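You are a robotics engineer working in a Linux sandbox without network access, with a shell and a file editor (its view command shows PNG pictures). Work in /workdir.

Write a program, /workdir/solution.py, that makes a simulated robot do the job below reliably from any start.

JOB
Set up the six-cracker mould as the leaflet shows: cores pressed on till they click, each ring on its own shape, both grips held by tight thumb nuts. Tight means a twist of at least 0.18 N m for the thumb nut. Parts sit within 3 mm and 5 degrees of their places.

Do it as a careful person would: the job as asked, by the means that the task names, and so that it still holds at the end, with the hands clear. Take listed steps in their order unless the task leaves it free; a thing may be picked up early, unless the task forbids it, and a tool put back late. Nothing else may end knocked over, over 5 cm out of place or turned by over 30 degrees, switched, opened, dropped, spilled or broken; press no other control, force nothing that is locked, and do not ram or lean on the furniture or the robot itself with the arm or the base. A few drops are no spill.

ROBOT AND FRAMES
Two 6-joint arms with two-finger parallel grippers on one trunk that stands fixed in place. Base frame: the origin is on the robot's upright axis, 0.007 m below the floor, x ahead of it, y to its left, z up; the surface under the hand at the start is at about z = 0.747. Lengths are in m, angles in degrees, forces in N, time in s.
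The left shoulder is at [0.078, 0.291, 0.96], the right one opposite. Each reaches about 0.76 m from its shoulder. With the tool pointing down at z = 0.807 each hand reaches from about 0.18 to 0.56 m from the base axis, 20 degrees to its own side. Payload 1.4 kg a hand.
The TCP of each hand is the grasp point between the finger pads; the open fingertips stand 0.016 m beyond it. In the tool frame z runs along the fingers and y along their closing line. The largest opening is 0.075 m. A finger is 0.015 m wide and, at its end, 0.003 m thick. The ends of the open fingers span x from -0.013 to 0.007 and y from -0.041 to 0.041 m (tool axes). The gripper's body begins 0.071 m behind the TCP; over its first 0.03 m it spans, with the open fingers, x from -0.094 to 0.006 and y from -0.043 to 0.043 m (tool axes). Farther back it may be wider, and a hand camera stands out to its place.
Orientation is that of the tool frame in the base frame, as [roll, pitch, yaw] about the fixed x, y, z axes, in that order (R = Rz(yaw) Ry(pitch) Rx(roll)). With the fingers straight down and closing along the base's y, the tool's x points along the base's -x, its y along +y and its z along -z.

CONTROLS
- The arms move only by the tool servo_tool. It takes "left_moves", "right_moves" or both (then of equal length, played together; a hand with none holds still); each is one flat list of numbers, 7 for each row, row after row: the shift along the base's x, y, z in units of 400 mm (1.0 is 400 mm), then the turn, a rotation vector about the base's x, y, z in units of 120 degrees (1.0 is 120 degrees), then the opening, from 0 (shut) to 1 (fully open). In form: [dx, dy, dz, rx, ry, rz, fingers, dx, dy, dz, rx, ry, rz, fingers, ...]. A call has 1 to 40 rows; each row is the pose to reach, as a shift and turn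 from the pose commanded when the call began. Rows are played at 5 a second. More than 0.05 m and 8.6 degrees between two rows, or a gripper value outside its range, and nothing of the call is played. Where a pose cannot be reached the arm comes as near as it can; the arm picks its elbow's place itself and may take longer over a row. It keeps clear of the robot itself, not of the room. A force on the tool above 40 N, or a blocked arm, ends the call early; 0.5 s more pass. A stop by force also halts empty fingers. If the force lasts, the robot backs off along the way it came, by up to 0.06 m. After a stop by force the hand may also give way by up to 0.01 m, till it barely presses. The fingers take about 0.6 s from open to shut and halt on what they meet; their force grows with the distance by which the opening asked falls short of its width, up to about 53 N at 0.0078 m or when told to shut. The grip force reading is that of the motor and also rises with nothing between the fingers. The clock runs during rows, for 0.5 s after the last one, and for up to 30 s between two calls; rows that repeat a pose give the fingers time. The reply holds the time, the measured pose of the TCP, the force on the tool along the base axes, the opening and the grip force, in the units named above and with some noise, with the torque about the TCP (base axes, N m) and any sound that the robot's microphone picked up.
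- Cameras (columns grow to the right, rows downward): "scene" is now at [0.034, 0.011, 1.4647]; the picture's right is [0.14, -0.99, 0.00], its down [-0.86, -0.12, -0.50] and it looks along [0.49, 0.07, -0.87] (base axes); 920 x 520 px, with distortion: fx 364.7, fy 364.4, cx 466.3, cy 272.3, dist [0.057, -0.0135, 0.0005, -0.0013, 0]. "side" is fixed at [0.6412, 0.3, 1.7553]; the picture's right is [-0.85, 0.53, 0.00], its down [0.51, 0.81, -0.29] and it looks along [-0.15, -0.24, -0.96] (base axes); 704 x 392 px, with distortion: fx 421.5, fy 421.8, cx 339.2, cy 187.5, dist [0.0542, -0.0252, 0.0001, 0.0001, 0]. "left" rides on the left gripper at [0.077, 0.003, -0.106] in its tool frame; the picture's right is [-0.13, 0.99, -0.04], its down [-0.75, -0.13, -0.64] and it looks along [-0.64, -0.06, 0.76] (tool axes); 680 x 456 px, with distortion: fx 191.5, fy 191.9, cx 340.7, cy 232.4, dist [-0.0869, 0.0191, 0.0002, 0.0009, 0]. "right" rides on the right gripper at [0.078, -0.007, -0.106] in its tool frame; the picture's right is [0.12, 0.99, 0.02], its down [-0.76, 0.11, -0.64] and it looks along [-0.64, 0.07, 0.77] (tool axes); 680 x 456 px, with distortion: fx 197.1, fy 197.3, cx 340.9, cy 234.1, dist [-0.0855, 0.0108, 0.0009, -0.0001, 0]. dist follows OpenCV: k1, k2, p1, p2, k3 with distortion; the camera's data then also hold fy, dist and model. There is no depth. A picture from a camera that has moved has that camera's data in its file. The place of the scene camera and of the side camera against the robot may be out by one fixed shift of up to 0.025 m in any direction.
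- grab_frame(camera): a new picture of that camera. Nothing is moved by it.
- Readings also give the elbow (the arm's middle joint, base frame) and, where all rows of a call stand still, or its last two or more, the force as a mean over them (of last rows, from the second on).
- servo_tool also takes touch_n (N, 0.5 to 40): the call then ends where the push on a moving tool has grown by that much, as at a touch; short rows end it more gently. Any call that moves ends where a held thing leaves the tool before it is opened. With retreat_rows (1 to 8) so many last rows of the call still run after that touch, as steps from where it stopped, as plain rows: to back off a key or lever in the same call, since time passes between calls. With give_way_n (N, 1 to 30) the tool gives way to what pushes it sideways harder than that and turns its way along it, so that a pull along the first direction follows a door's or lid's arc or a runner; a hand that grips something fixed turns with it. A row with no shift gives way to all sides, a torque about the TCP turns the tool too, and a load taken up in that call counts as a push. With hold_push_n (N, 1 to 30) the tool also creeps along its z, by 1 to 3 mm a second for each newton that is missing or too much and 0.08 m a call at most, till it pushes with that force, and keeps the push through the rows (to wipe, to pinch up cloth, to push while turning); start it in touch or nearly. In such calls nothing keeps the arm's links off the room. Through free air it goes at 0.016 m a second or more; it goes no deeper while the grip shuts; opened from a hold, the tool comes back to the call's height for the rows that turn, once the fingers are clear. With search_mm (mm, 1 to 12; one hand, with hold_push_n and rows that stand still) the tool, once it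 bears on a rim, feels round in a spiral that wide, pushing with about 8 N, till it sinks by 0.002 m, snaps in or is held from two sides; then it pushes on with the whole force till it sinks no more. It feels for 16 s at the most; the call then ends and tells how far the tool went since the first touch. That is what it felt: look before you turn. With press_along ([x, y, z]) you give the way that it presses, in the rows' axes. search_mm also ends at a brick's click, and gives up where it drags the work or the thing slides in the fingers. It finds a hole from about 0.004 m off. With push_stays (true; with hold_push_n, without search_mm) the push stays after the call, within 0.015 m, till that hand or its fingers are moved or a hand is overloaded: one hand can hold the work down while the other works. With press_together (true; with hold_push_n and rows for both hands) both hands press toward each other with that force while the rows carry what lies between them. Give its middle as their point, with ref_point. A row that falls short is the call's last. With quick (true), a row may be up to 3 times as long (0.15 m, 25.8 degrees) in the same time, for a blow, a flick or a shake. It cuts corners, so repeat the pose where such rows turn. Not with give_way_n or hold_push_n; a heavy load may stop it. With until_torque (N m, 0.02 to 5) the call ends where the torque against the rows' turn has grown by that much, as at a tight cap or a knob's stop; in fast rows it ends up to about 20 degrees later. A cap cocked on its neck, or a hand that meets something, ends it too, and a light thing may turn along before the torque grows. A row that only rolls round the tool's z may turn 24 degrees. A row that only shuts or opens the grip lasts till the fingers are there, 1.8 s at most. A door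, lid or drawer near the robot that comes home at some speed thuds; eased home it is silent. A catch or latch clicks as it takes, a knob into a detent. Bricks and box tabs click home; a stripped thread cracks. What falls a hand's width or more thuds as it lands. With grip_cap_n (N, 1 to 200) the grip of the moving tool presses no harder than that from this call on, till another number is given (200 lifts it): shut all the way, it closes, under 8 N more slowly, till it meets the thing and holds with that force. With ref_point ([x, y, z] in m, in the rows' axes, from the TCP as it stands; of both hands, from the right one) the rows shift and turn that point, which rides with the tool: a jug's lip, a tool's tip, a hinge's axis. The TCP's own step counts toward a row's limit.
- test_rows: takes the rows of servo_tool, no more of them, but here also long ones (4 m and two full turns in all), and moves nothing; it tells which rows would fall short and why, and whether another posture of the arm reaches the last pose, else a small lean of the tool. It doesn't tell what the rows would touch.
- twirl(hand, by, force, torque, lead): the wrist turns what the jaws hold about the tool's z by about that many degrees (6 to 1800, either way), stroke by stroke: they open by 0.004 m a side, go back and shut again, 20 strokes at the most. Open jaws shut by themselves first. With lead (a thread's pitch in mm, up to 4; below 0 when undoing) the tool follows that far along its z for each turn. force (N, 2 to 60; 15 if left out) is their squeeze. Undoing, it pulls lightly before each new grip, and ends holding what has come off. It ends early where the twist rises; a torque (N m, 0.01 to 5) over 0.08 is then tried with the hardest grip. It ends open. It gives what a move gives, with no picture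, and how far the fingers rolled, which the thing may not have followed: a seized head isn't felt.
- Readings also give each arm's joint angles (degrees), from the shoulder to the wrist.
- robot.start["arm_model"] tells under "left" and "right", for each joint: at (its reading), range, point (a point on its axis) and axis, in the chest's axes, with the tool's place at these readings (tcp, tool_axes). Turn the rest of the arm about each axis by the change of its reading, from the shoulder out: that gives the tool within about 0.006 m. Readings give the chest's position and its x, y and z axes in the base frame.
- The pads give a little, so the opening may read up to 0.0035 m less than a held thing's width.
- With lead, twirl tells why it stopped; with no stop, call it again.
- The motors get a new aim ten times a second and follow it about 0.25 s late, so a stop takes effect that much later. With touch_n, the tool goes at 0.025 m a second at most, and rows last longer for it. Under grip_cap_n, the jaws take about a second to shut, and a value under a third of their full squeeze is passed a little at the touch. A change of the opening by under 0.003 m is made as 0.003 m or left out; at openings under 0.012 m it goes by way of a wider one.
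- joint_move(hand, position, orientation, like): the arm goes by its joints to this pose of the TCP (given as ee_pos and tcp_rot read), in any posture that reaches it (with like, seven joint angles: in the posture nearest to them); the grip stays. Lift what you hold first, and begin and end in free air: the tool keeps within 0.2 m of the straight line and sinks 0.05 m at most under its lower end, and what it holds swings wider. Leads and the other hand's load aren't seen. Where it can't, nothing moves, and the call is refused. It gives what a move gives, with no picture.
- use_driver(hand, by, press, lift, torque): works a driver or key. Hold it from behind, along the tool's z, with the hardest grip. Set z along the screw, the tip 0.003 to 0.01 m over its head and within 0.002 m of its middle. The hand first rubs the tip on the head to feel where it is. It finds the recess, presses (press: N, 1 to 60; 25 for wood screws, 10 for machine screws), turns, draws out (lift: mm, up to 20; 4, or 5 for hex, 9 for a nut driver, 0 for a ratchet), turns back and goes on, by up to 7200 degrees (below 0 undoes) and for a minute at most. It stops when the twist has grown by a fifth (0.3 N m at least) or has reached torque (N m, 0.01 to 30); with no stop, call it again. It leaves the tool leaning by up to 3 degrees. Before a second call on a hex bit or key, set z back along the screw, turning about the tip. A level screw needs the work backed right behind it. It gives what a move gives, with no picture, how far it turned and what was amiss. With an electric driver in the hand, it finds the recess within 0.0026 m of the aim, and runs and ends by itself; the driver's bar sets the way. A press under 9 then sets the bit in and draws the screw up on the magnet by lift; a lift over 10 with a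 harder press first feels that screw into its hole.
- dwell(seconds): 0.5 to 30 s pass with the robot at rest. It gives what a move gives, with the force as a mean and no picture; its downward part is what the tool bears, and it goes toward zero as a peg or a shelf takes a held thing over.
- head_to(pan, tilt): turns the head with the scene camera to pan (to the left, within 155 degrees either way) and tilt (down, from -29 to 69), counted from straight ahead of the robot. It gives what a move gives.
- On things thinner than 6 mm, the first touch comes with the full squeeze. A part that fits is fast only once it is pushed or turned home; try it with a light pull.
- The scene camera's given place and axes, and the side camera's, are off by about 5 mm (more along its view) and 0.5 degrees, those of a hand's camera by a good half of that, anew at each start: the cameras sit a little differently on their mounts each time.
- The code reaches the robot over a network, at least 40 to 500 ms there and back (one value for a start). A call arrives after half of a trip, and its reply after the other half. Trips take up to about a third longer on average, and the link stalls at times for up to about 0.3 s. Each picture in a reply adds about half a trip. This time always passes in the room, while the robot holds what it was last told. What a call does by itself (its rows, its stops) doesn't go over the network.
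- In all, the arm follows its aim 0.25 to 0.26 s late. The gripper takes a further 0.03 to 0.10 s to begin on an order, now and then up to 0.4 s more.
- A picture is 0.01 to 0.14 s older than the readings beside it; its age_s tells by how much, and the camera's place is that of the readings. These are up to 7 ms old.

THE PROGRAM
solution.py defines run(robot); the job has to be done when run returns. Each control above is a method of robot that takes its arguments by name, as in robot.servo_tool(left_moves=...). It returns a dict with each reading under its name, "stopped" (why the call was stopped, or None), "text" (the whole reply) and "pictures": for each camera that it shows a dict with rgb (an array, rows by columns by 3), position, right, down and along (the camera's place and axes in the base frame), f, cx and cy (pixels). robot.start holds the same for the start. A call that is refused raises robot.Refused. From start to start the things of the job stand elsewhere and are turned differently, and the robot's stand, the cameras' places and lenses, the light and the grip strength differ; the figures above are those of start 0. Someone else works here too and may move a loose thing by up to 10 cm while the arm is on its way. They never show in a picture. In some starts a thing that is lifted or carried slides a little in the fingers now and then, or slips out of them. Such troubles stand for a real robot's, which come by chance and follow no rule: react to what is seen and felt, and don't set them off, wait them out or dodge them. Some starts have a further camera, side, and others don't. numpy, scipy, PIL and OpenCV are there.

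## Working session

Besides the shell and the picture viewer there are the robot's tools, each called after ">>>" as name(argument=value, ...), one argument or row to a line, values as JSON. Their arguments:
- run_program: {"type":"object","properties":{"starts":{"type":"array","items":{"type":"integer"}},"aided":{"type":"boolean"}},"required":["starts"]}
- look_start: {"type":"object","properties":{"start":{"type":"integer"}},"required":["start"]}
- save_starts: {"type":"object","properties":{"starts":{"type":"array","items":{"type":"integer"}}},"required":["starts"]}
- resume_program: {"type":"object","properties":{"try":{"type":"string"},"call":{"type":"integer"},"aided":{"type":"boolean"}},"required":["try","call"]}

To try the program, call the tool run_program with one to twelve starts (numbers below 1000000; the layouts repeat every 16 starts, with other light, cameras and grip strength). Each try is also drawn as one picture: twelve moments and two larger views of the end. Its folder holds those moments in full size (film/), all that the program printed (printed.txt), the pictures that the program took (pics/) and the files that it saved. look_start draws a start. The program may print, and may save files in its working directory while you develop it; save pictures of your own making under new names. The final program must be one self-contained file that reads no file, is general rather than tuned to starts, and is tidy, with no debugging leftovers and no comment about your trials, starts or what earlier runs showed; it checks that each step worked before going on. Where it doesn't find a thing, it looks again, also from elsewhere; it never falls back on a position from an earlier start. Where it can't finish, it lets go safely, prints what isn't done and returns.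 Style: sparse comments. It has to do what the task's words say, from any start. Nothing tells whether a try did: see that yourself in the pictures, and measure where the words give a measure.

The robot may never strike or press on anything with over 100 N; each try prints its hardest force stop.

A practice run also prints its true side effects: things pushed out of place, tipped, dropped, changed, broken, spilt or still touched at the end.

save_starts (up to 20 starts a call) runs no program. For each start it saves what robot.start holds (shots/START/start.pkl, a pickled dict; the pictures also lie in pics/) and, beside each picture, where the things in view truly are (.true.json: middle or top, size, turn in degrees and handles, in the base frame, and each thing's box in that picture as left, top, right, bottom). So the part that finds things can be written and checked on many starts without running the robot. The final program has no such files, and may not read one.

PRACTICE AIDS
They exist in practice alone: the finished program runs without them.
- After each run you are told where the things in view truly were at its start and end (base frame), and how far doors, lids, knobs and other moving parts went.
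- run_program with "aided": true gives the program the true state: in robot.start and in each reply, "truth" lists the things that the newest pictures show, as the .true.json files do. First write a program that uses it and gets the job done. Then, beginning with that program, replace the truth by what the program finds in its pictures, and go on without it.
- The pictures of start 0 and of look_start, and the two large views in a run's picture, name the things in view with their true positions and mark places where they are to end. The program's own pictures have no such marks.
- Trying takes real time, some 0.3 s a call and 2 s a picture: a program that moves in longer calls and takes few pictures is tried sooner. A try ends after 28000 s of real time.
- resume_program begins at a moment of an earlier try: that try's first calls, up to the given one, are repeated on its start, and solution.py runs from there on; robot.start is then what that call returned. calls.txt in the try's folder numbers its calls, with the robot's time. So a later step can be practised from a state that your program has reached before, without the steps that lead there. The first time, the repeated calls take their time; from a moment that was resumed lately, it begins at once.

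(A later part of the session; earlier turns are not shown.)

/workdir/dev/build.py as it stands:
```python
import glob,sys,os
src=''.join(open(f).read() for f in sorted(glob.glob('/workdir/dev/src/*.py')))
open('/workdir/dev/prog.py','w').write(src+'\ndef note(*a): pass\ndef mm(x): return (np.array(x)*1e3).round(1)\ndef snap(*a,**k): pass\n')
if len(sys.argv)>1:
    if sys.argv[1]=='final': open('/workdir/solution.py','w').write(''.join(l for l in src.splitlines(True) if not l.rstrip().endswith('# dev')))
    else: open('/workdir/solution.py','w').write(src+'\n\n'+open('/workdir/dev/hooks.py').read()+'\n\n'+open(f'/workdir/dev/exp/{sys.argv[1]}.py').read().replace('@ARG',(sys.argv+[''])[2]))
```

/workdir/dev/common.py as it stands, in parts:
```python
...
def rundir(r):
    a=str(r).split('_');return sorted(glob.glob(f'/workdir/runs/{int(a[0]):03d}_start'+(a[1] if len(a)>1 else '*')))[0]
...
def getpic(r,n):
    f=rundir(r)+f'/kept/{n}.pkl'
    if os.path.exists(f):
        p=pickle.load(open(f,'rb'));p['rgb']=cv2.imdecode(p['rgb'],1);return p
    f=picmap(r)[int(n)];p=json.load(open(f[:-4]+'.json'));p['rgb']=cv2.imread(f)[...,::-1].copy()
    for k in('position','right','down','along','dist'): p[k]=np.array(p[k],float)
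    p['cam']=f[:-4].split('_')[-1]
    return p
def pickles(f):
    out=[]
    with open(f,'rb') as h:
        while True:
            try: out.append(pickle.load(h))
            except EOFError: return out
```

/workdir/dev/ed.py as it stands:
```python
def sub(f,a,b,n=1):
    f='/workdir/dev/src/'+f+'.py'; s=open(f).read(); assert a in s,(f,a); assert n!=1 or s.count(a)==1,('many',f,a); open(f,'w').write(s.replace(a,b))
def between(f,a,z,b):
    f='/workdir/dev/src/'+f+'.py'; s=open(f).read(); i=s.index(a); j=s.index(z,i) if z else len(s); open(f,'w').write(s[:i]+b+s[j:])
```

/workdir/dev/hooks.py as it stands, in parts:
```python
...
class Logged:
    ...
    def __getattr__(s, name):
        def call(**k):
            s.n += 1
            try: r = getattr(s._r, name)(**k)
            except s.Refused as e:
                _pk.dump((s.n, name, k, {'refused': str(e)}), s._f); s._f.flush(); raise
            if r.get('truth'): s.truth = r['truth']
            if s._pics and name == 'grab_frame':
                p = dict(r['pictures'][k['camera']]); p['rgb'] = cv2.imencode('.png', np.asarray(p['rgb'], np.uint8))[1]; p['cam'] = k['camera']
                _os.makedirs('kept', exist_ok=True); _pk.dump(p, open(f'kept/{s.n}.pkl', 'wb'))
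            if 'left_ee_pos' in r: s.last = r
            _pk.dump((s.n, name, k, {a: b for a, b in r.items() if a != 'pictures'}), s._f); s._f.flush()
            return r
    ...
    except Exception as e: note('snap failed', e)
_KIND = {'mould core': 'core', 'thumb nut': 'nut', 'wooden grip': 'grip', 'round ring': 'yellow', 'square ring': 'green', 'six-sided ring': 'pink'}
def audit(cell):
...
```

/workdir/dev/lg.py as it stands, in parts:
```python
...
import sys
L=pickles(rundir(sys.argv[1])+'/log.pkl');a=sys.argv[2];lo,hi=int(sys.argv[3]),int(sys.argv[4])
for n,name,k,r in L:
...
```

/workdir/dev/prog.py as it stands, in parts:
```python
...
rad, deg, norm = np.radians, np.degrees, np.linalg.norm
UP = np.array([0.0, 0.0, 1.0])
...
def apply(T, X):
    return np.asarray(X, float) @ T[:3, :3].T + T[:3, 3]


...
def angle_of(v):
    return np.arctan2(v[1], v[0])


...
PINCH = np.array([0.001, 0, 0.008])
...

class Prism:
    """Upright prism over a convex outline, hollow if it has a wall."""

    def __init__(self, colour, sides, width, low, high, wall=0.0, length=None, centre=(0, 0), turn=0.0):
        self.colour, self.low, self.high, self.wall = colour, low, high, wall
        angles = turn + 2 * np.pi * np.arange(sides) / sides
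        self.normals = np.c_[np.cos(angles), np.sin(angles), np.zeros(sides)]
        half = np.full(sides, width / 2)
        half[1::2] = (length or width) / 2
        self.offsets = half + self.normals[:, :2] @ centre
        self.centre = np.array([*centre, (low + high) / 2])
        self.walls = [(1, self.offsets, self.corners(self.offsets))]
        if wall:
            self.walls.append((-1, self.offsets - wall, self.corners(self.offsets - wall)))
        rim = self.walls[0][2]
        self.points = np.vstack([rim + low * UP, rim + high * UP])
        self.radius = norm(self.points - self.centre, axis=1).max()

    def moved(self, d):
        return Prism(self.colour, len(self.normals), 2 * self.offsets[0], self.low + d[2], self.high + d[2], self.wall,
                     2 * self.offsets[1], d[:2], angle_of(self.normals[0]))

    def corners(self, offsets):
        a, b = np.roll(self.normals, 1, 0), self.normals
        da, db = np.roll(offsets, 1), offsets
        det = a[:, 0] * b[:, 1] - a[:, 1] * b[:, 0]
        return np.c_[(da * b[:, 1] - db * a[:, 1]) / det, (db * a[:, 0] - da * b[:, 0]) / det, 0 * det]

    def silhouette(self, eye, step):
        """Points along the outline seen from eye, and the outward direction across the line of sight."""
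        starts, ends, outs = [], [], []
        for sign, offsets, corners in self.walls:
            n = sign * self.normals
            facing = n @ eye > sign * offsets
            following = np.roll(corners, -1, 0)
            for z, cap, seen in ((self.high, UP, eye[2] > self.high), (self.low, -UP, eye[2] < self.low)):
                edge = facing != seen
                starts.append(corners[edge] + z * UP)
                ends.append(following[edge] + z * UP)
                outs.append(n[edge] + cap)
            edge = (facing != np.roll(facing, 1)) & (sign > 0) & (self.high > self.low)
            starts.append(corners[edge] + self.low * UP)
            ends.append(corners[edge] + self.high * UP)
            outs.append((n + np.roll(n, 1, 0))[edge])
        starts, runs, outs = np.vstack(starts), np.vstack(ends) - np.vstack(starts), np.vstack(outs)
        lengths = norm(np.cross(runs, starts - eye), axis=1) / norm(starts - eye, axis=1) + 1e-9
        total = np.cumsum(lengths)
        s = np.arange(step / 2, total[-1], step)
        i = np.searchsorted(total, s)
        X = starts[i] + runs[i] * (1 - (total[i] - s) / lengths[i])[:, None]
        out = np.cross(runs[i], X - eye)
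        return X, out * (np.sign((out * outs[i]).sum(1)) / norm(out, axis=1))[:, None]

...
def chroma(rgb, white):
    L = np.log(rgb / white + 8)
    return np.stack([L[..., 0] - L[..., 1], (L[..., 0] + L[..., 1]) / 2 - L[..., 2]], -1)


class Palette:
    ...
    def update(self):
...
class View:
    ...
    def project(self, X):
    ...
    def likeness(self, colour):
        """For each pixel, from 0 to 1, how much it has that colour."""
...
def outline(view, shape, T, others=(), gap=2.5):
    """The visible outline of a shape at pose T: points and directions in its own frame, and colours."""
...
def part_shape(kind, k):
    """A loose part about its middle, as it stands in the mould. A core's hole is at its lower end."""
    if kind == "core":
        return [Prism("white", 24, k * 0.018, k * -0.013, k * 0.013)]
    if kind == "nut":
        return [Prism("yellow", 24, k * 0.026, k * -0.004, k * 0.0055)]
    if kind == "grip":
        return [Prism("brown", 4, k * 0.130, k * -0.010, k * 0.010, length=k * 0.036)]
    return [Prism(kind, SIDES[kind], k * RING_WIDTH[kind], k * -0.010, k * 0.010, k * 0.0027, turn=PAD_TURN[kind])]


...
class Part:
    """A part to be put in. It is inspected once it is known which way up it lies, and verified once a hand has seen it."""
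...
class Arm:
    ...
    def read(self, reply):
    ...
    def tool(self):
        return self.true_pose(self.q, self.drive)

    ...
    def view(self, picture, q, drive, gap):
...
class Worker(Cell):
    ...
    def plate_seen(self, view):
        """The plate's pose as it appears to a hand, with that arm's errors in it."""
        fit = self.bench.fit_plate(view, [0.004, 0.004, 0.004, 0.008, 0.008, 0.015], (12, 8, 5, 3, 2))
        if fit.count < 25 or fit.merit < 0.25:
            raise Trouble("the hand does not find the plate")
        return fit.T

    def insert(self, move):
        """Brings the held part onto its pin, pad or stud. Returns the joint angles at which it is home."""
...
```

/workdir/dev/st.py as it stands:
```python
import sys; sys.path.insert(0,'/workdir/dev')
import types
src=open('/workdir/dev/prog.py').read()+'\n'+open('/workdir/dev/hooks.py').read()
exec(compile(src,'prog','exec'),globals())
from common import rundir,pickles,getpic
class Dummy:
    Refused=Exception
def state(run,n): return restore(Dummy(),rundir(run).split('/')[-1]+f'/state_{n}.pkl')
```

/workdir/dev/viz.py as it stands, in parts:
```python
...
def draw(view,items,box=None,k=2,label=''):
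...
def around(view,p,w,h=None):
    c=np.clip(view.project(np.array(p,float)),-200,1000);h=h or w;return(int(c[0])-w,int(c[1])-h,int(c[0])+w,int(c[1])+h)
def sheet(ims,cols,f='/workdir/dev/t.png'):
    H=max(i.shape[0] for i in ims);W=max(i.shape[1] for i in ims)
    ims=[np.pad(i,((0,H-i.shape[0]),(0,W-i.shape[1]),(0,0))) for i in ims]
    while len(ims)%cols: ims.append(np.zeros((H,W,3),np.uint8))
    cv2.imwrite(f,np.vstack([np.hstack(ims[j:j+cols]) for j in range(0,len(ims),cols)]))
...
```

View /workdir/dev/t.png

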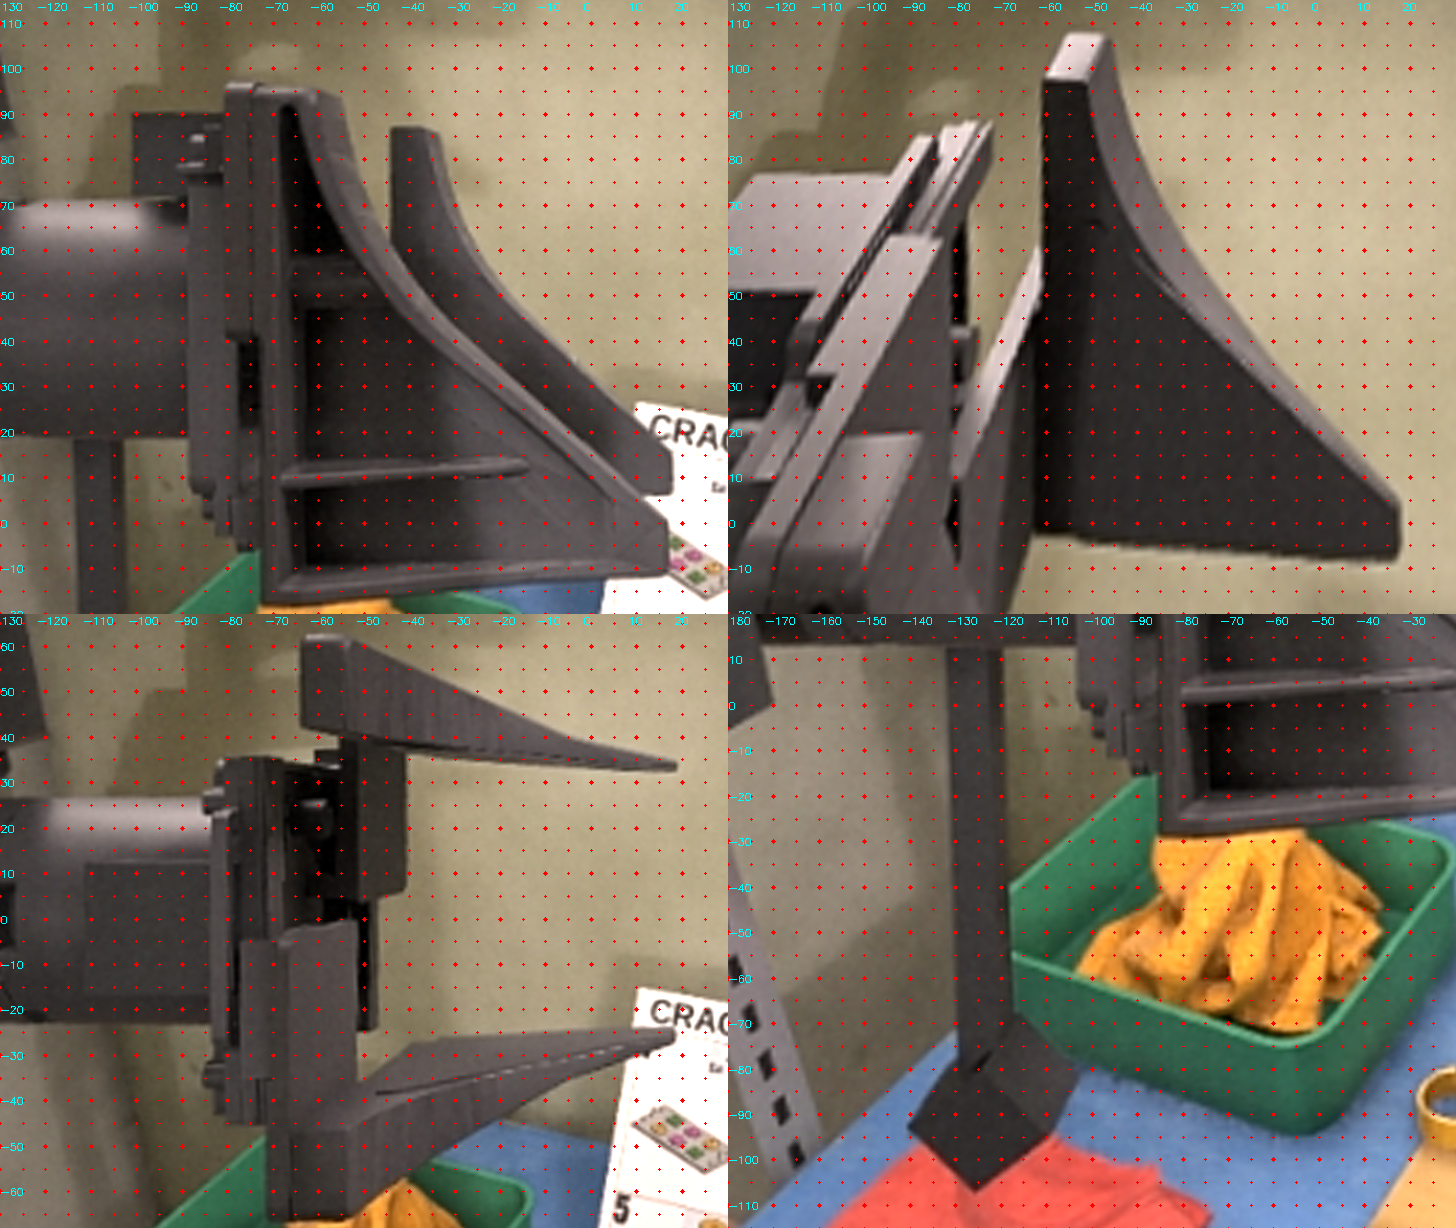

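```bash
cd /workdir
cat > /tmp/e.py <<'EOF'
import sys; sys.path.insert(0,'/workdir/dev')
from ed import *
between('g_plan','    for back in (0, 0.004, 0.008','    rows += [(x, y, -0.071','''    for back in (0, 0.004, 0.008, 0.013, 0.019, 0.027, 0.037, 0.047, 0.057, 0.064, 0.069, 0.071, 0.082):
        rear, outer = -np.interp(back, (0, 0.057, 0.066, 0.071), (0.004, 0.057, 0.073, 0.095)), opening / 2 + 0.003 + 0.26 * back
        for x, y in ((0.007, opening / 2), (rear, opening / 2), (0.007, outer), (rear / 2, outer), (rear, outer)):
            rows += [(x, side * y, 0.015 - back, 0.05 * back, 0.07 * back) for side in (-1, 1)]
''')
EOF
python3 /tmp/e.py; grep -E "END|MOVE|sunk|held|landed|locate|search" runs/027_start0/notes.txt | head -90; ls runs/027_start0/snaps | grep -E "held|core" | head -80 | tr '\n' ' '
```

```text
  locate core [ 0.7 -0.3  2.9] tilt 90 merit 0.68
MOVE 63 core [283.8 138.3 760.6] tilt 90 cost 2.4 ('left', 40, 50, 'None', [361.6, 173.3, 778.8], 59, 39)
  locate core [-1.5 -1.4 -2.9] tilt 90 merit 0.65
  locate core [ 0.1  0.1 -0.1] tilt 90 merit 0.56
  landed [-0.1  1.7 -0.6] opening 30.4
  held [ 1.3 -0.   0.6] [-0.   2.2  0. ] merit 0.61 gap -1.1
  held [-0.4 -0.  -0.3] [-0.   1.6  0. ] merit 0.53 gap -1.1
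TROUBLE 82 a core is not where it was seen ['advance', 'deliver', 'inspect', 'locate']
  locate core [ 1.1 -0.2 -1.1] tilt 0 merit 0.51
MOVE 91 core [324.7 103.  769.2] tilt 0 cost 0.0 ('right', 20, 56, 'near right core', [474.6, -41.7, 802.4], 33, 20)
  locate core [0.3 0.2 1.1] tilt 0 merit 0.66
  locate core [ 1.3  3.2 -2.7] tilt 0 merit 0.54
  landed [-3.2 -0.5  2.5] opening 37.4
  locate core [-0.1 -0.3 -0.1] tilt 0 merit 0.70
  landed [1.2 0.5 0.8] opening 37.4
  held [0.  0.2 0.4] [ 0.  0. -0.] merit 0.41 gap -1.4
  held [-0.1  0.1  0.6] [ 0.   0.1 -0. ] merit 0.28 gap -1.4
  held [-0.   0.2  0.2] [ 0.   0.1 -0. ] merit 0.52 gap -1.4
  sunk? 108 [-1.1 -0.9  6. ] tilt 0.2
  search None ['the right tool went since the first touch: [0.0002, 0.0004, 0.0001]']
  held [-0.   0.2 -0. ] [ 0.   0.1 -0. ] merit 0.54 gap -1.4
  sunk? 112 [-0.5  0.   6. ] tilt 4.1
  held [-0.2  0.   0.4] [ 0.   0.2 -0. ] merit 0.32 gap -1.4
  held [-0.   0.1 -0.1] [ 0.   0.1 -0. ] merit 0.51 gap -1.4
  sunk? 120 [-0.3 -0.1  6.2] tilt 0.1
  search None ['the right tool went since the first touch: [0.0004, 0.0001, 0.0]']
  held [-0.   0.1 -0.1] [0.  0.2 0. ] merit 0.55 gap -1.8
  sunk? 124 [ 3.2  3.5 -2.4] tilt 2.3
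TROUBLE 138 a core is not where it was seen ['advance', 'deliver', 'inspect', 'locate']
  locate core [ 1.6 -0.5 -5.1] tilt 90 merit 0.50
  locate core [-0.5  0.4  0.4] tilt 90 merit 0.49
MOVE 149 core [341.1 129.8 765.6] tilt 90 cost 2.6 ('left', -30, 43, 'None', [351.7, 148.8, 779.2], 45, 50)
  locate core [ 0.3 -0.   0.8] tilt 90 merit 0.86
  locate core [-0.6 -0.9 -5.6] tilt 90 merit 0.82
  landed [1.4 0.6 6.8] opening 30.4
  locate core [ 0.2 -0.3  1. ] tilt 90 merit 0.69
  landed [-0.5 -0.6  5.5] opening 30.4
  locate core [ 0.  -0.1 -1.6] tilt 90 merit 0.72
  landed [-1.6  0.   8. ] opening 30.4
  locate core [-2.9  0.1 -2. ] tilt 90 merit 0.57
  locate core [-0.1 -0.3 -0.1] tilt 90 merit 0.48
MOVE 175 core [309.1 -12.2 768.2] tilt 90 cost 3.6 ('left', 35, -28, 'None', [379.2, 272.8, 778.8], -120, 40)
  locate core [ 1.9 -1.1 -1.7] tilt 90 merit 0.63
  locate core [-0.6  0.2  0.5] tilt 90 merit 0.46
  landed [ 0.1  0.3 -1.1] opening 37.4
  held [ 0.4 -0.1  0.5] [0.  0.2 0. ] merit 0.34 gap -1.4
  held [-0.3 -0.  -0.7] [ 0.   2.2 -0. ] merit 0.66 gap -1.4
  locate core [ 0.2 -1.3 -1.4] tilt 0 merit 0.64
MOVE 193 core [376.8 276.6 768.9] tilt 0 cost 0.0 ('left', 20, -1, 'near left core', [506.1, 107.6, 802.4], -26, 20)
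  locate core [-3.5 -0.2  1.4] tilt 0 merit 0.55
  locate core [ 4.4 -0.6 -3.1] tilt 0 merit 0.76
  landed [-7.1  0.2  0.8] opening 37.4
  locate core [ 1.5 -0.3 -1.3] tilt 0 merit 0.76
  landed [-4.3  1.9 -0.9] opening 37.4
  locate core [-0.7  0.1  0. ] tilt 0 merit 0.84
  landed [ 0.1 -0.6 -1.1] opening 37.4
  held [ 1.3 -0.1 -0.1] [-0.  -0.3  0. ] merit 0.49 gap -1.4
  held [ 0.1 -0.1  0.2] [-0. -0.  0.] merit 0.36 gap -1.4
  held [ 0.  -0.1 -0.2] [-0.  -0.2 -0. ] merit 0.57 gap -1.4
  sunk? 212 [-0.3  0.4  7.1] tilt 0.2
  search None ['the left tool went since the first touch: [0.0003, 0.0002, -0.0002]']
  held [ 0.  -0.  -0.1] [-0.  0. -0.] merit 0.47 gap -1.4
  sunk? 216 [0.7 0.3 7.1] tilt 4.9
  held [ 0.1 -0.1  0.1] [-0.  -0.1  0. ] merit 0.42 gap -1.4
  held [ 0.   0.  -0.1] [0. 0. 0.] merit 0.58 gap -1.4
  sunk? 224 [-0.5  0.9  6.9] tilt 0.2
  search stopped in row 3 (left hand): it sank and bears again, or is held from two sides; the commanded pose is now the measured one ['the left tool went since the first touch: [0.0017, -0.0019, -0.0097]']
  held [-0.  -0.   0.4] [-0.  0.  0.] merit 0.41 gap -1.4
  sunk? 228 [ 3.1 -1.1 -2.3] tilt 2.1
  locate core [-3.   0.8 -1.4] tilt 90 merit 0.44
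  locate core [-1.   0.6  0.7] tilt 90 merit 0.48
MOVE 243 core [312.6 -89.5 769.6] tilt 90 cost 6.7 ('left', 15, 7, 'None', [303.7, -97.0, 775.2], -135, 15)
  locate core [ 2.4  0.1 -3.2] tilt 90 merit 0.68
  locate core [ 0.5 -0.3 -0.4] tilt 90 merit 0.41
  landed [-1.1  1.5  1.4] opening 37.4
  held [ 0.6 -0.1 -0.7] [0.  1.2 0. ] merit 0.62 gap -1.8
  held [ 0.4 -0.  -0.3] [0.  1.3 0. ] merit 0.60 gap -1.8
  locate core [3.5 8.7 3.6] tilt 90 merit 0.46
  locate core [-0.1 -0.2 -0.1] tilt 90 merit 0.53
MOVE 263 core [303.5 -97.4 769.9] tilt 90 cost 2.1 ('left', 50, -134, 'None', [307.6, -95.1, 779.3], 30, 35)
  locate core [ 4.4 -3.6 -3.5] tilt 90 merit 0.61
  locate core [5.1 4.4 3.2] tilt 90 merit 0.53
  landed [ 7.1  0.1 -3. ] opening 37.4
  locate core [0.5 0.5 0.3] tilt 90 merit 0.53
  landed [ 1.2 -0.5 -1.3] opening 37.4
  held [-0.  -0.   0.6] [-0.  -0.3 -0. ] merit 0.36 gap -1.8
  held [ 0.5 -0.  -0.6] [ 0.   1.1 -0. ] merit 0.38 gap -1.8
  locate core [-9.3 -4.7  1.6] tilt 0 merit 0.60
MOVE 284 core [ 303.8 -101.1  771.9] tilt 0 cost 0.0 ('left', 20, -56, 'near middle core', [490.9, 33.8, 802.4], -26, 20)
  locate core [ 0.1 -0.2 -1.7] tilt 0 merit 0.72
0002_63_core.jpg 0003_63_core.jpg 0004_66_core.jpg 0005_68_core.jpg 0006_68_core.jpg 0007_71_held.jpg 0008_73_held.jpg 0009_82_core.jpg 0010_82_core.jpg 0013_91_core.jpg 0014_91_core.jpg 0015_94_core.jpg 0016_96_core.jpg 0017_96_core.jpg 0018_99_core.jpg 0019_99_core.jpg 0020_102_held.jpg 0021_105_held.jpg 0023_108_held.jpg 0025_112_held.jpg 0027_117_held.jpg 0029_120_held.jpg 0031_124_held.jpg 0037_138_core.jpg 0038_138_core.jpg 0041_147_core.jpg 0042_147_core.jpg 0043_149_core.jpg 0044_149_core.jpg 0045_149_core.jpg 0046_151_core.jpg 0047_153_core.jpg 0048_153_core.jpg 0049_156_core.jpg 0050_156_core.jpg 0051_159_core.jpg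 0052_159_core.jpg 0055_173_core.jpg 0056_173_core.jpg 0057_175_core.jpg 0058_175_core.jpg 0059_175_core.jpg 0060_177_core.jpg 0061_179_core.jpg 0062_179_core.jpg 0063_182_held.jpg 0064_184_held.jpg 0065_193_core.jpg 0066_193_core.jpg 0067_195_core.jpg 0068_197_core.jpg 0069_197_core.jpg 0070_200_core.jpg 0071_200_core.jpg 0072_203_core.jpg 0073_203_core.jpg 0074_206_held.jpg 0075_209_held.jpg 0077_212_held.jpg 0079_216_held.jpg 0081_221_held.jpg 0083_224_held.jpg 0085_228_held.jpg 0091_241_core.jpg 0092_241_core.jpg 0093_243_core.jpg 0094_243_core.jpg 0095_243_core.jpg 0096_245_core.jpg 0097_247_core.jpg 0098_247_core.jpg 0099_250_held.jpg 0100_252_held.jpg 0101_261_core.jpg 0102_261_core.jpg 0103_263_core.jpg 0104_263_core.jpg 0105_263_core.jpg 0106_265_core.jpg 0107_267_core.jpg 
```

```bash
cd /workdir && cat > dev/rv.py <<'EOF'
# replay helper: hand views of a logged run
from st import *
import viz
def replay(run,state_n):
    job=state(run,state_n);L=pickles(rundir(run)+'/log.pkl');V={}
    return job,L
def hview(job,L,run,n):
    e=[x for x in L if x[0]==n][0];arm=[a for a in job.arms if a.name==e[2]['camera']][0]
    last=[x for x in L if x[0]<n and 'left_ee_pos' in x[3]][-1]
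    held,arm.held=arm.held,None;arm.read(last[3]);arm.held=held
    prev=[x for x in L if x[0]<last[0] and 'left_ee_pos' in x[3]][-1]
    v=arm.view(getpic(run,n),arm.q,0,arm.gap);v.truth=e[3].get('truth');v.arm=arm
    return v
EOF
cat > dev/z1.py <<'EOF'
from rv import *
job,L=replay('27_0',59)
ims=[]
for n in (94,96,99,102,105,108,195,197,203,206,209,212,228,66,68,71):
    v=hview(job,L,'27_0',n)
    p=apply(v.tool,PINCH)
    if n in(94,195,66):
        c=[np.array(t['centre']) for t in v.truth if t['name']=='mould core'];p=min(c,key=lambda x:norm(x-p))
    c=v.project(p);h=32;x0,y0=int(c[0])-h,int(c[1])-h
    im=v.rgb[y0:y0+2*h,x0:x0+2*h,::-1];im=np.clip(im*220/np.percentile(im,97),0,255).astype(np.uint8)
    im=cv2.resize(im,None,fx=6,fy=6,interpolation=cv2.INTER_CUBIC);cv2.putText(im,str(n),(4,16),0,.5,(0,255,0),1);ims.append(im)
viz.sheet(ims,4)
EOF
python3 dev/build.py; python3 dev/z1.py
```

```text
(no output)
```

View /workdir/dev/t.png

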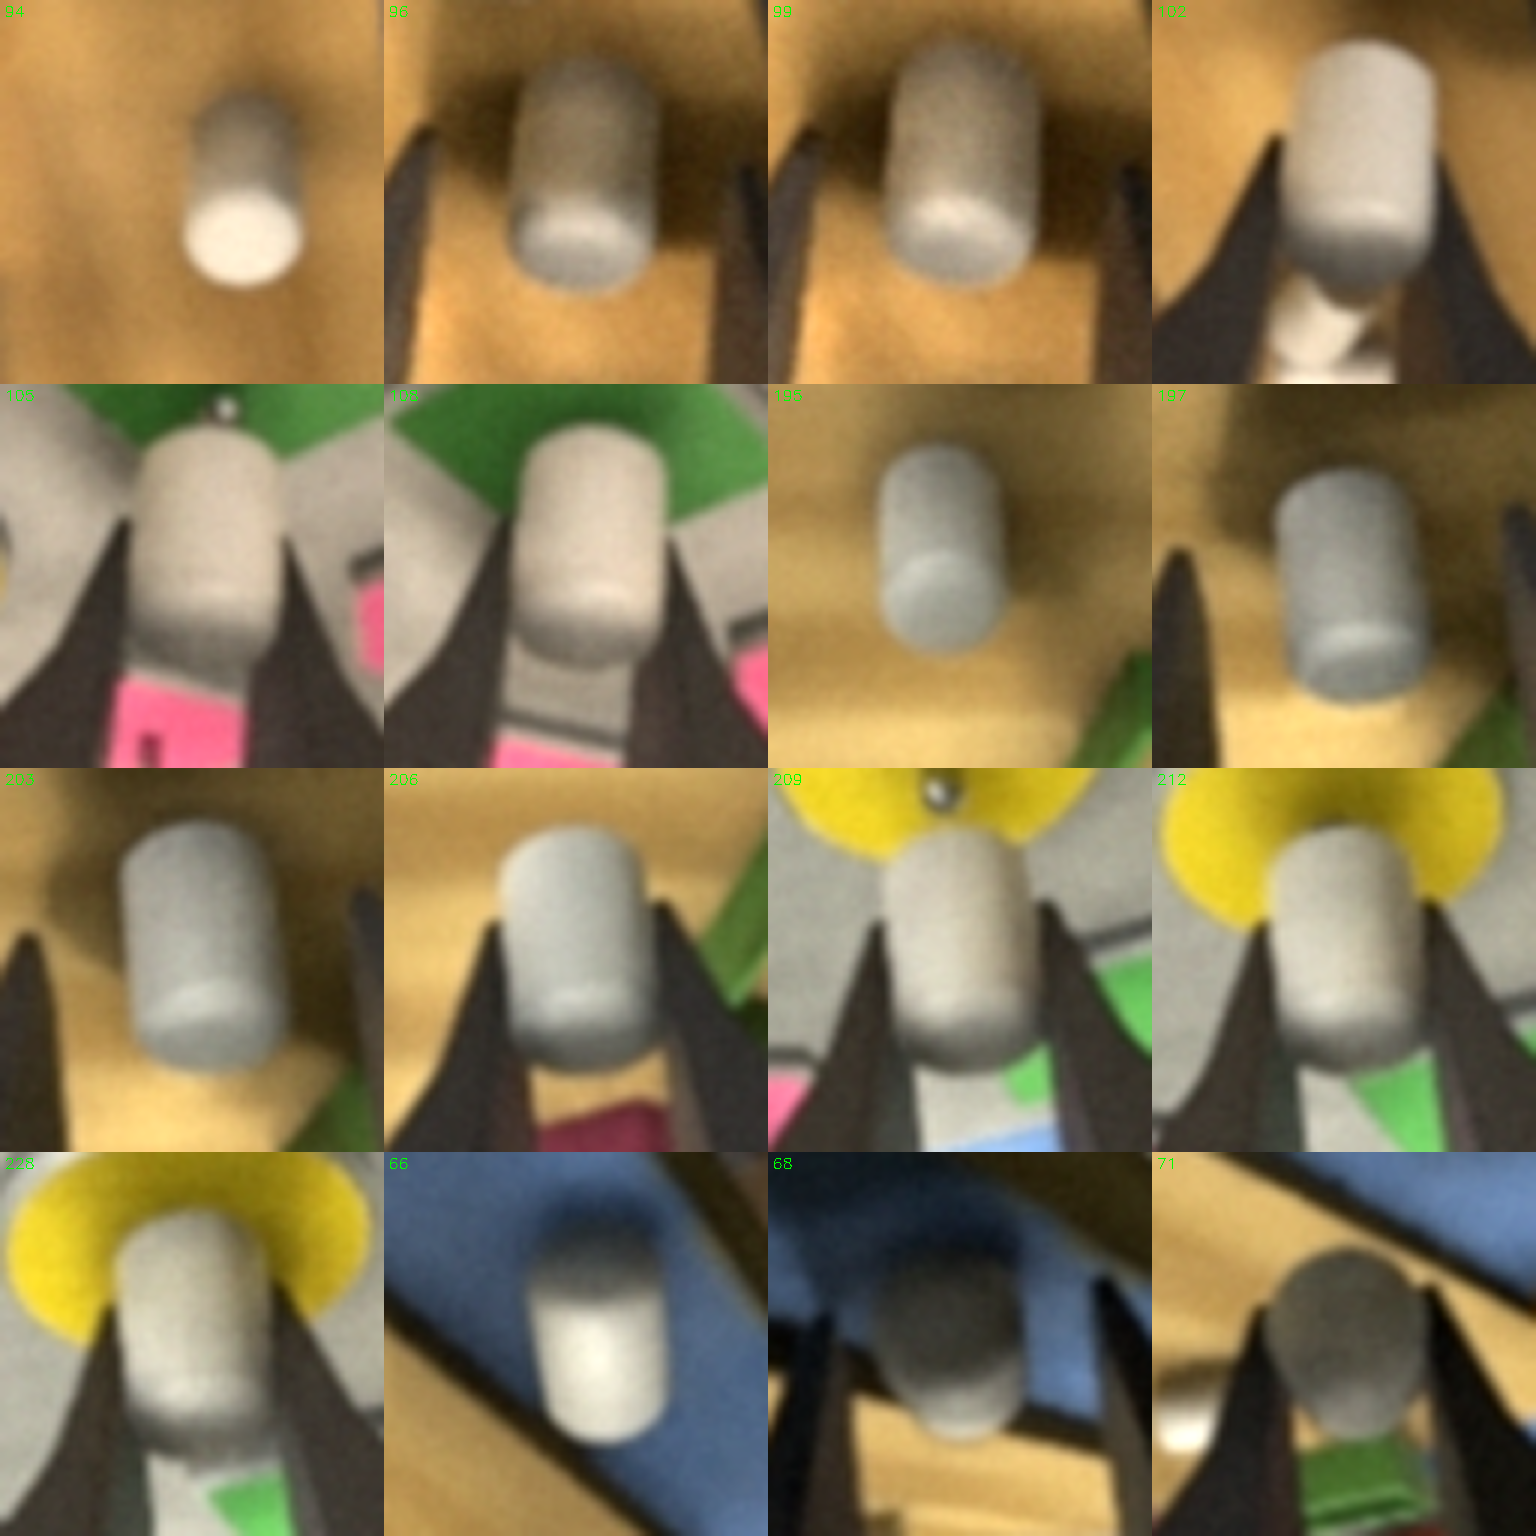

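```bash
cd /workdir && grep -E "END|TROUBLE|STATE" runs/027_start0/notes.txt; grep -E "sunk" runs/027_start0/notes.txt; cat dev/data.py; cat dev/h1.py; python3 - <<'EOF'
import sys; sys.path.insert(0,'dev')
from common import *
L=pickles('runs/027_start0/log.pkl')
for n,name,k,r in L:
    if n==94:
        for t in r['truth']: print(t)
EOF
```

```text
STATE 59 0 0 0 0
TROUBLE 82 a core is not where it was seen ['advance', 'deliver', 'inspect', 'locate']
STATE 87 0 0 0 0
STATE 134 1 0 0 0
TROUBLE 138 a core is not where it was seen ['advance', 'deliver', 'inspect', 'locate']
STATE 143 1 0 0 0
TROUBLE 161 the fingers did not close on a core ['advance', 'deliver', 'take']
STATE 169 1 0 0 0
STATE 237 2 0 0 0
STATE 334 3 0 0 0
TROUBLE 370 the fingers did not close on a core ['advance', 'deliver', 'take']
STATE 378 3 0 0 0
STATE 462 4 0 0 0
TROUBLE 477 stopped in row 7 (left hand): the force on the tool passed its limit at 40 N (the readings are from after the stop); the commanded pose is now the measured one ['advance', 'deliver', 'take', 'land', 'servo']
STATE 486 4 0 0 0
TROUBLE 507 stopped in row 7 (left hand): the force on the tool passed its limit at 40 N (the readings are from after the stop); the commanded pose is now the measured one ['advance', 'deliver', 'take', 'land', 'servo']
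STATE 516 4 0 0 0
TROUBLE 540 the fingers did not close on a core ['advance', 'deliver', 'take']
STATE 548 4 0 0 0
TROUBLE 572 the fingers did not close on a core ['advance', 'deliver', 'take']
STATE 580 4 0 0 0
TROUBLE 604 the fingers did not close on a core ['advance', 'deliver', 'take']
END calls 604 t 1078.0 real 1783 cpu 50 not done: ['far middle core', 'far right core', 'far left green ring', 'far middle pink ring', 'far right yellow ring', 'near left yellow ring', 'near middle pink ring', 'near right green ring', 'left grip', 'right grip', 'left nut', 'right nut']
  sunk? 108 [-1.1 -0.9  6. ] tilt 0.2
  sunk? 112 [-0.5  0.   6. ] tilt 4.1
  sunk? 120 [-0.3 -0.1  6.2] tilt 0.1
  sunk? 124 [ 3.2  3.5 -2.4] tilt 2.3
  sunk? 212 [-0.3  0.4  7.1] tilt 0.2
  sunk? 216 [0.7 0.3 7.1] tilt 4.9
  sunk? 224 [-0.5  0.9  6.9] tilt 0.2
  sunk? 228 [ 3.1 -1.1 -2.3] tilt 2.1
  sunk? 297 [-0.9  0.3  6. ] tilt 0.4
  sunk? 301 [ 0.2 -0.2  6. ] tilt 3.1
  sunk? 309 [-0.6  0.3  6. ] tilt 0.1
  sunk? 313 [ 1.6 -0.4  6. ] tilt 3.9
  sunk? 321 [ 1.8 -0.7  6. ] tilt 0.2
  sunk? 325 [ 4.3 -1.4 -3.5] tilt 0.5
  sunk? 423 [0.8 1.5 5.7] tilt 0.3
  sunk? 427 [2.9 1.  6.7] tilt 11.1
  sunk? 435 [-0.1  0.4  5.7] tilt 0.3
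  sunk? 439 [ 1.8 -0.1  6.1] tilt 7.2
  sunk? 447 [1.5 0.2 5.6] tilt 0.4
  sunk? 451 [ 5.3 -1.8 -2.7] tilt 1.4
from viz import *
RUNS=[f'11_{s}' for s in(0,1,2,4,21,6,7,8,10,12,13,15)]
class Fake:
    def __init__(s,run): s.start=pickles(rundir(run)+'/log.pkl')[0][3]
def dataset(run):
    M=pickles(rundir(run)+'/meta.pkl');r=Fake(run);arms={n:P.Arm(r,n) for n in('left','right')}
    D={'arms':arms,'scene':getpic(run,M[0][1]),'truth':M[0][2],'cal':[],'thing':[],'plate':[]}
    for m in M[1:]:
        a=arms[m[2]];shot=(getpic(run,m[1]),m[3],np.clip((m[4]-m[3])/np.radians(.1),-1,1),m[5])
        if m[0]=='cal':
            a.mount=m[6];D['cal'].append((a,shot,m[4]))
        else: D[m[0]].append((a,shot,m[6],m[7]))
    D['k']=np.mean([t['size'][0] for t in D['truth'] if 'grip' in t['name']])/.13
    return D
def calibrated(run):
    D=dataset(run);D['T'],D['kk'],e=pickle.load(open('/workdir/dev/c6.pkl','rb'))[run]
    for n,a in D['arms'].items(): a.errors=e[n]
    return D
def coloured(run):
    D=calibrated(run)
    for a in D['arms'].values():
        vs=[a.view(*s) for b,s,_ in D['cal'] if b is a]
        if vs: P.learn_colours(vs,D['T'],D['kk'])
    return D
def surveyed(run):
    D=calibrated(run);k=D['kk'];v=P.View(D['scene'],P.camera_pose(D['scene']),P.Palette())
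    f=P.find_plate(v,.775,k,.15);f=P.Fit([v],P.pad_tops(k),P.pose(f.T[:3,3],P.rot_z(P.yaw_of(f.T))),[.03]*3+[1e-4,1e-4,.1],reaches=(2,2))
    v.T=D['T']@P.inv(f.T)@v.T;B=P.Bench(D['T'],k);B.learn_colours([v]);B.find_board(v);B.survey(v);B.learn_colours([v]);B.find_board(v);B.survey(v)
    D['B'],D['v']=B,v
    return D
KIND={'mould core':'core','thumb nut':'nut','wooden grip':'grip','round ring':'yellow','square ring':'green','six-sided ring':'pink'}
def gauge(B,truth):
    A=[];C=[]
    for t in truth:
        c=[p for p in B.parts if p.kind==KIND[t['name']]]
        if c:
            p=min(c,key=lambda p:np.linalg.norm(p.middle-t['centre']))
            if np.linalg.norm(p.middle-t['centre'])<.025: A.append(t['centre']);C.append(p.middle)
    A=np.array(A);C=np.array(C);a=(A-A.mean(0))@[1,1j,0];c=(C-C.mean(0))@[1,1j,0];R=P.rot_z(np.angle((c*a.conj()).sum()))
    return P.pose(C.mean(0)-R@A.mean(0),R)
from data import *
ims=[]
for run in RUNS:
    D=surveyed(run);B=D['B']
    for a in D['arms'].values():
        vs=[a.view(*s) for b,s,_ in D['cal'] if b is a]
        if vs: B.learn_colours(vs)
    G=gauge(B,D['truth'])
    for a,shot,t,tr in D['thing']:
        if 'core' not in t['name']: continue
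        v=a.view(*shot);c=P.apply(G,t['centre']);part=min([p for p in B.parts if p.kind=='core'],key=lambda p:np.linalg.norm(p.middle-c))
        f=B.match(v,part,v.project(part.middle),0.012)
        if not f: continue
        eye=P.apply(P.inv(f.T),v.eye);s=np.sign(eye[2]);cs=(abs(eye[2])-.013)/np.linalg.norm(eye)
        an=np.arange(12)*np.pi/6;circ=np.c_[np.cos(an),np.sin(an),0*an]
        g=lambda r:v.sample(v.rgb,v.project(P.apply(f.T,B.k*(r*circ+[0,0,s*.013])))).mean(-1)
        d=np.r_[g(.001),g(.002)].mean()/np.median(g(.006))
        ims.append(draw(v,[],around(v,f.T[:3,3],int(v.focal[0]*.15)),150/(2*int(v.focal[0]*.15)),f'{run[3:]} c{cs:.2f} {d:.2f}'))
print(t)
sheet(ims,10)
{'name': 'round ring', 'centre': [0.702, 0.274, 0.761], 'size': [0.054, 0.054, 0.019], 'yaw': -53.0, 'tilt': 11, 'foot_top_z': [0.744, 0.778]}
{'name': 'six-sided ring', 'centre': [0.529, 0.263, 0.765], 'size': [0.052, 0.06, 0.019], 'yaw': -44.0, 'tilt': 0, 'foot_top_z': [0.756, 0.775]}
{'name': 'square ring', 'centre': [0.452, 0.314, 0.765], 'size': [0.05, 0.05, 0.019], 'yaw': -28.0, 'tilt': 0, 'foot_top_z': [0.756, 0.775]}
{'name': 'round ring', 'centre': [0.447, -0.223, 0.765], 'size': [0.054, 0.054, 0.019], 'yaw': -37.0, 'tilt': 0, 'foot_top_z': [0.756, 0.775]}
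{'name': 'six-sided ring', 'centre': [0.354, -0.178, 0.765], 'size': [0.052, 0.06, 0.019], 'yaw': 37.0, 'tilt': 0, 'foot_top_z': [0.756, 0.775]}
{'name': 'square ring', 'centre': [0.57, -0.22, 0.765], 'size': [0.05, 0.05, 0.019], 'yaw': -106.0, 'tilt': 0, 'foot_top_z': [0.756, 0.775]}
{'name': 'wooden grip', 'centre': [0.429, 0.157, 0.765], 'size': [0.125, 0.035, 0.019], 'yaw': 63.0, 'tilt': 0, 'foot_top_z': [0.756, 0.775]}
{'name': 'wooden grip', 'centre': [0.37, -0.025, 0.765], 'size': [0.125, 0.035, 0.019], 'yaw': 86.0, 'tilt': 0, 'foot_top_z': [0.756, 0.775]}
{'name': 'mould core', 'centre': [0.392, 0.21, 0.764], 'size': [0.017, 0.017, 0.025], 'yaw': -127.0, 'tilt': 90, 'foot_top_z': [0.753, 0.775]}
{'name': 'mould core', 'centre': [0.379, 0.186, 0.764], 'size': [0.017, 0.017, 0.025], 'yaw': 129.0, 'tilt': 90, 'foot_top_z': [0.755, 0.773]}
{'name': 'mould core', 'centre': [0.332, 0.107, 0.768], 'size': [0.017, 0.017, 0.025], 'yaw': 144.0, 'tilt': 0, 'foot_top_z': [0.756, 0.781]}
{'name': 'mould core', 'centre': [0.323, 0.065, 0.764], 'size': [0.017, 0.017, 0.025], 'yaw': 51.0, 'tilt': 90, 'foot_top_z': [0.754, 0.774]}
{'name': 'mould core', 'centre': [0.317, -0.008, 0.764], 'size': [0.017, 0.017, 0.025], 'yaw': 61.0, 'tilt': 90, 'foot_top_z': [0.754, 0.774]}
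{'name': 'mould core', 'centre': [0.319, -0.085, 0.764], 'size': [0.017, 0.017, 0.025], 'yaw': -82.0, 'tilt': 90, 'foot_top_z': [0.754, 0.774]}
{'name': 'thumb nut', 'centre': [0.322, 0.266, 0.754], 'size': [0.025, 0.025, 0.014], 'yaw': -180.0, 'tilt': 0, 'foot_top_z': [0.747, 0.761]}
{'name': 'thumb nut', 'centre': [0.277, -0.143, 0.763], 'size': [0.025, 0.025, 0.014], 'yaw': 152.0, 'tilt': 0, 'foot_top_z': [0.756, 0.77]}
```

```bash
cd /workdir && cp -r dev/src dev/src_v2 && cat > /tmp/e.py <<'EOF'
import sys; sys.path.insert(0,'/workdir/dev')
from ed import *
between('b_vision','class Prism:','    def corners(self','''class Prism:
    """Upright prism over a convex outline. It is hollow if it has a wall, and its top edge may be bevelled."""

    def __init__(self, colour, sides, width, low, high, wall=0.0, length=None, centre=(0, 0), turn=0.0, bevel=0.0):
        self.colour, self.low, self.high, self.wall = colour, low, high, wall
        angles = turn + 2 * np.pi * np.arange(sides) / sides
        self.normals = n = np.c_[np.cos(angles), np.sin(angles), np.zeros(sides)]
        half = np.full(sides, width / 2)
        half[1::2] = (length or width) / 2
        self.offsets = half + n[:, :2] @ centre
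        self.centre = np.array([*centre, (low + high) / 2])
        profile = [(0, low), (0, high - bevel)] + [(bevel, high)] * bool(bevel) + [(wall, high), (wall, low)] * bool(wall)
        self.rims = [self.corners(self.offsets - inset) + z * UP for inset, z in profile]
        self.faces = [-UP, n] + [n + UP] * bool(bevel) + [UP] + [-n, -UP] * bool(wall)
        self.points = np.vstack([self.rims[0], self.rims[0] + (high - low) * UP])
        self.radius = norm(self.points - self.centre, axis=1).max()

    def moved(self, d):
        return Prism(self.colour, len(self.normals), 2 * self.offsets[0], self.low + d[2], self.high + d[2], self.wall,
                     2 * self.offsets[1], d[:2], angle_of(self.normals[0]))

''')
between('b_vision','        starts, ends, outs = [], [], []','        starts, runs, outs = np.vstack','''        foot, n = self.rims[0], self.normals
        facing = n @ eye > self.offsets
        edge = (facing != np.roll(facing, 1)) & (self.high > self.low)
        starts, ends, outs = [foot[edge]], [self.rims[1][edge]], [(n + np.roll(n, 1, 0))[edge]]
        for rim, face, next_face in zip(self.rims, self.faces, self.faces[1:]):
            edge = ((eye - rim) * face).sum(1) * ((eye - rim) * next_face).sum(1) < 0
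            starts.append(rim[edge])
            ends.append(np.roll(rim, -1, 0)[edge])
            outs.append((face + next_face)[edge])
''')
sub('c_parts','k * 0.018, k * -0.013, k * 0.013)]','k * 0.018, k * -0.013, k * 0.013, bevel=k * 0.0015)]')
EOF
python3 /tmp/e.py; python3 dev/build.py; cat > dev/z2.py <<'EOF'
# seated cores seen by the hands: overlay of the model at the seat
from rv import *
job,L=replay('27_0',462);B=job.bench
import re
ims=[]
ns=[n for n,name,k,r in L if name=='grab_frame' and k['camera']!='scene']
for n in (124,129,228,232,325,329,451,456):
    n=min(ns,key=lambda m:abs(m-n));v=hview(job,L,'27_0',n);Pl=job.plate_seen(v)
    s=min(B.steps[0],key=lambda s:norm((Pl@s.place)[:2,3]-v.tool[:2,3]));T=Pl@s.place
    sh=part_shape('core',B.k)
    ims.append(viz.draw(v,[(sh,T)],viz.around(v,T[:3,3],30),6,n))
viz.sheet(ims,4)
EOF
sed -i 's/^def state(run,n): .*/def state(run,n):\n    job=restore(Dummy(),rundir(run).split("\/")[-1]+f"\/state_{n}.pkl");refresh(job);return job/' dev/st.py
cat >> dev/hooks.py <<'EOF'
def refresh(job):
    for p in job.bench.parts:
        q = Part(p.kind, job.bench.k, p.T)
        for a, b in q.__dict__.items():
            if a in ('shape', 'body', 'bulk', 'pinch', 'half_height') or a not in p.__dict__: setattr(p, a, b)
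    for pal in [job.palette] + [a.palette for a in job.arms]: pal.update()
EOF
python3 dev/z2.py
```

```text
(no output)
```

View /workdir/dev/t.png

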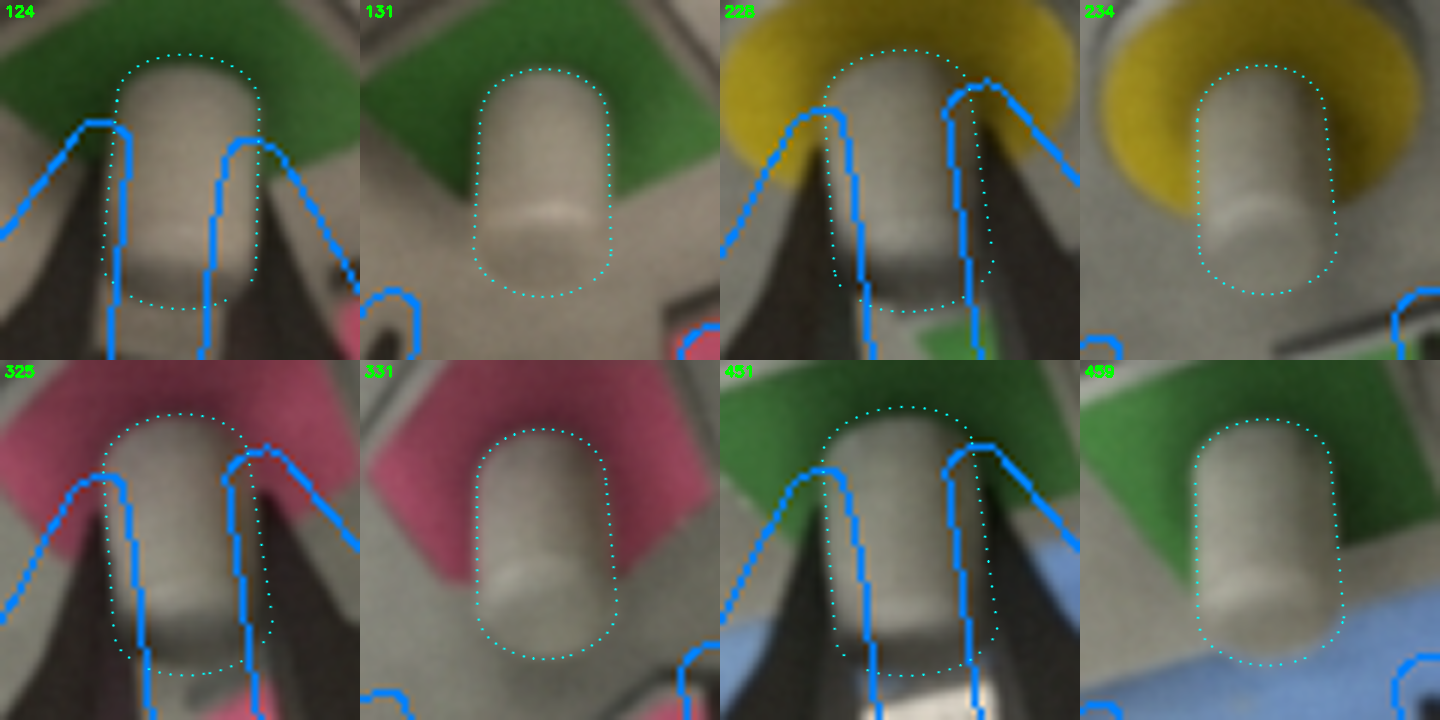

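```bash
cd /workdir && cat > dev/z3.py <<'EOF'
from rv import *
job,L=replay('27_0',59)
ims=[]
for n in (94,96,102,105,195,197,209,66,68,71,80,82):
    v=hview(job,L,'27_0',n)
    p=apply(v.tool,PINCH)
    if n in(94,195,66,80,82):
        c=[np.array(t['centre']) for t in v.truth if t['name']=='mould core'];p=min(c,key=lambda x:norm(x-p))
    c=v.project(p);h=32;x0,y0=int(c[0])-h,int(c[1])-h
    im=v.rgb[y0:y0+2*h,x0:x0+2*h]
    ch=chroma(im,v.palette.white)
    sh=np.max([ch@c.mean(0)/(c.mean(0)@c.mean(0)) for k,c in v.palette.colours.items() if k!='white'],0)
    g=lambda a:np.dstack([np.clip(a*255,0,255).astype(np.uint8)]*3)
    for a in (np.clip(im[...,::-1]*220/np.percentile(im,97),0,255).astype(np.uint8),g(v.likeness('white')[y0:y0+2*h,x0:x0+2*h]),g(1.15-.9*sh)):
        a=cv2.resize(a,None,fx=2.6,fy=2.6,interpolation=cv2.INTER_CUBIC);cv2.putText(a,str(n),(4,16),0,.5,(0,255,0),1);ims.append(a)
print(v.palette.colours)
viz.sheet(ims,9)
EOF
python3 dev/z3.py
```

```text
{'white': array([[0.  , 0.  ],
       [0.02, 0.06]]), 'board': array([[0.1605, 0.4151],
       [0.2171, 0.5617]], dtype=float32), 'table': array([[-0.1953, -0.3587],
       [-0.3174, -0.5828]], dtype=float32), 'green': array([[-0.3714,  0.5227],
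       [-0.3679,  0.4357],
       [-0.3383,  0.2516],
       [-0.5315,  0.2954]]), 'pink': array([[ 0.7828,  0.0417],
       [ 0.7418, -0.0124],
       [ 0.6428, -0.0626],
       [ 0.628 ,  0.0262]]), 'yellow': array([[0.2847, 1.252 ],
       [0.3028, 1.1966],
       [0.2362, 1.0771],
       [0.0934, 1.2541]]), 'brown': array([[0.618 , 0.6955],
       [0.515 , 0.5796],
       [0.5222, 0.5368],
       [0.5213, 0.5399]])}
```

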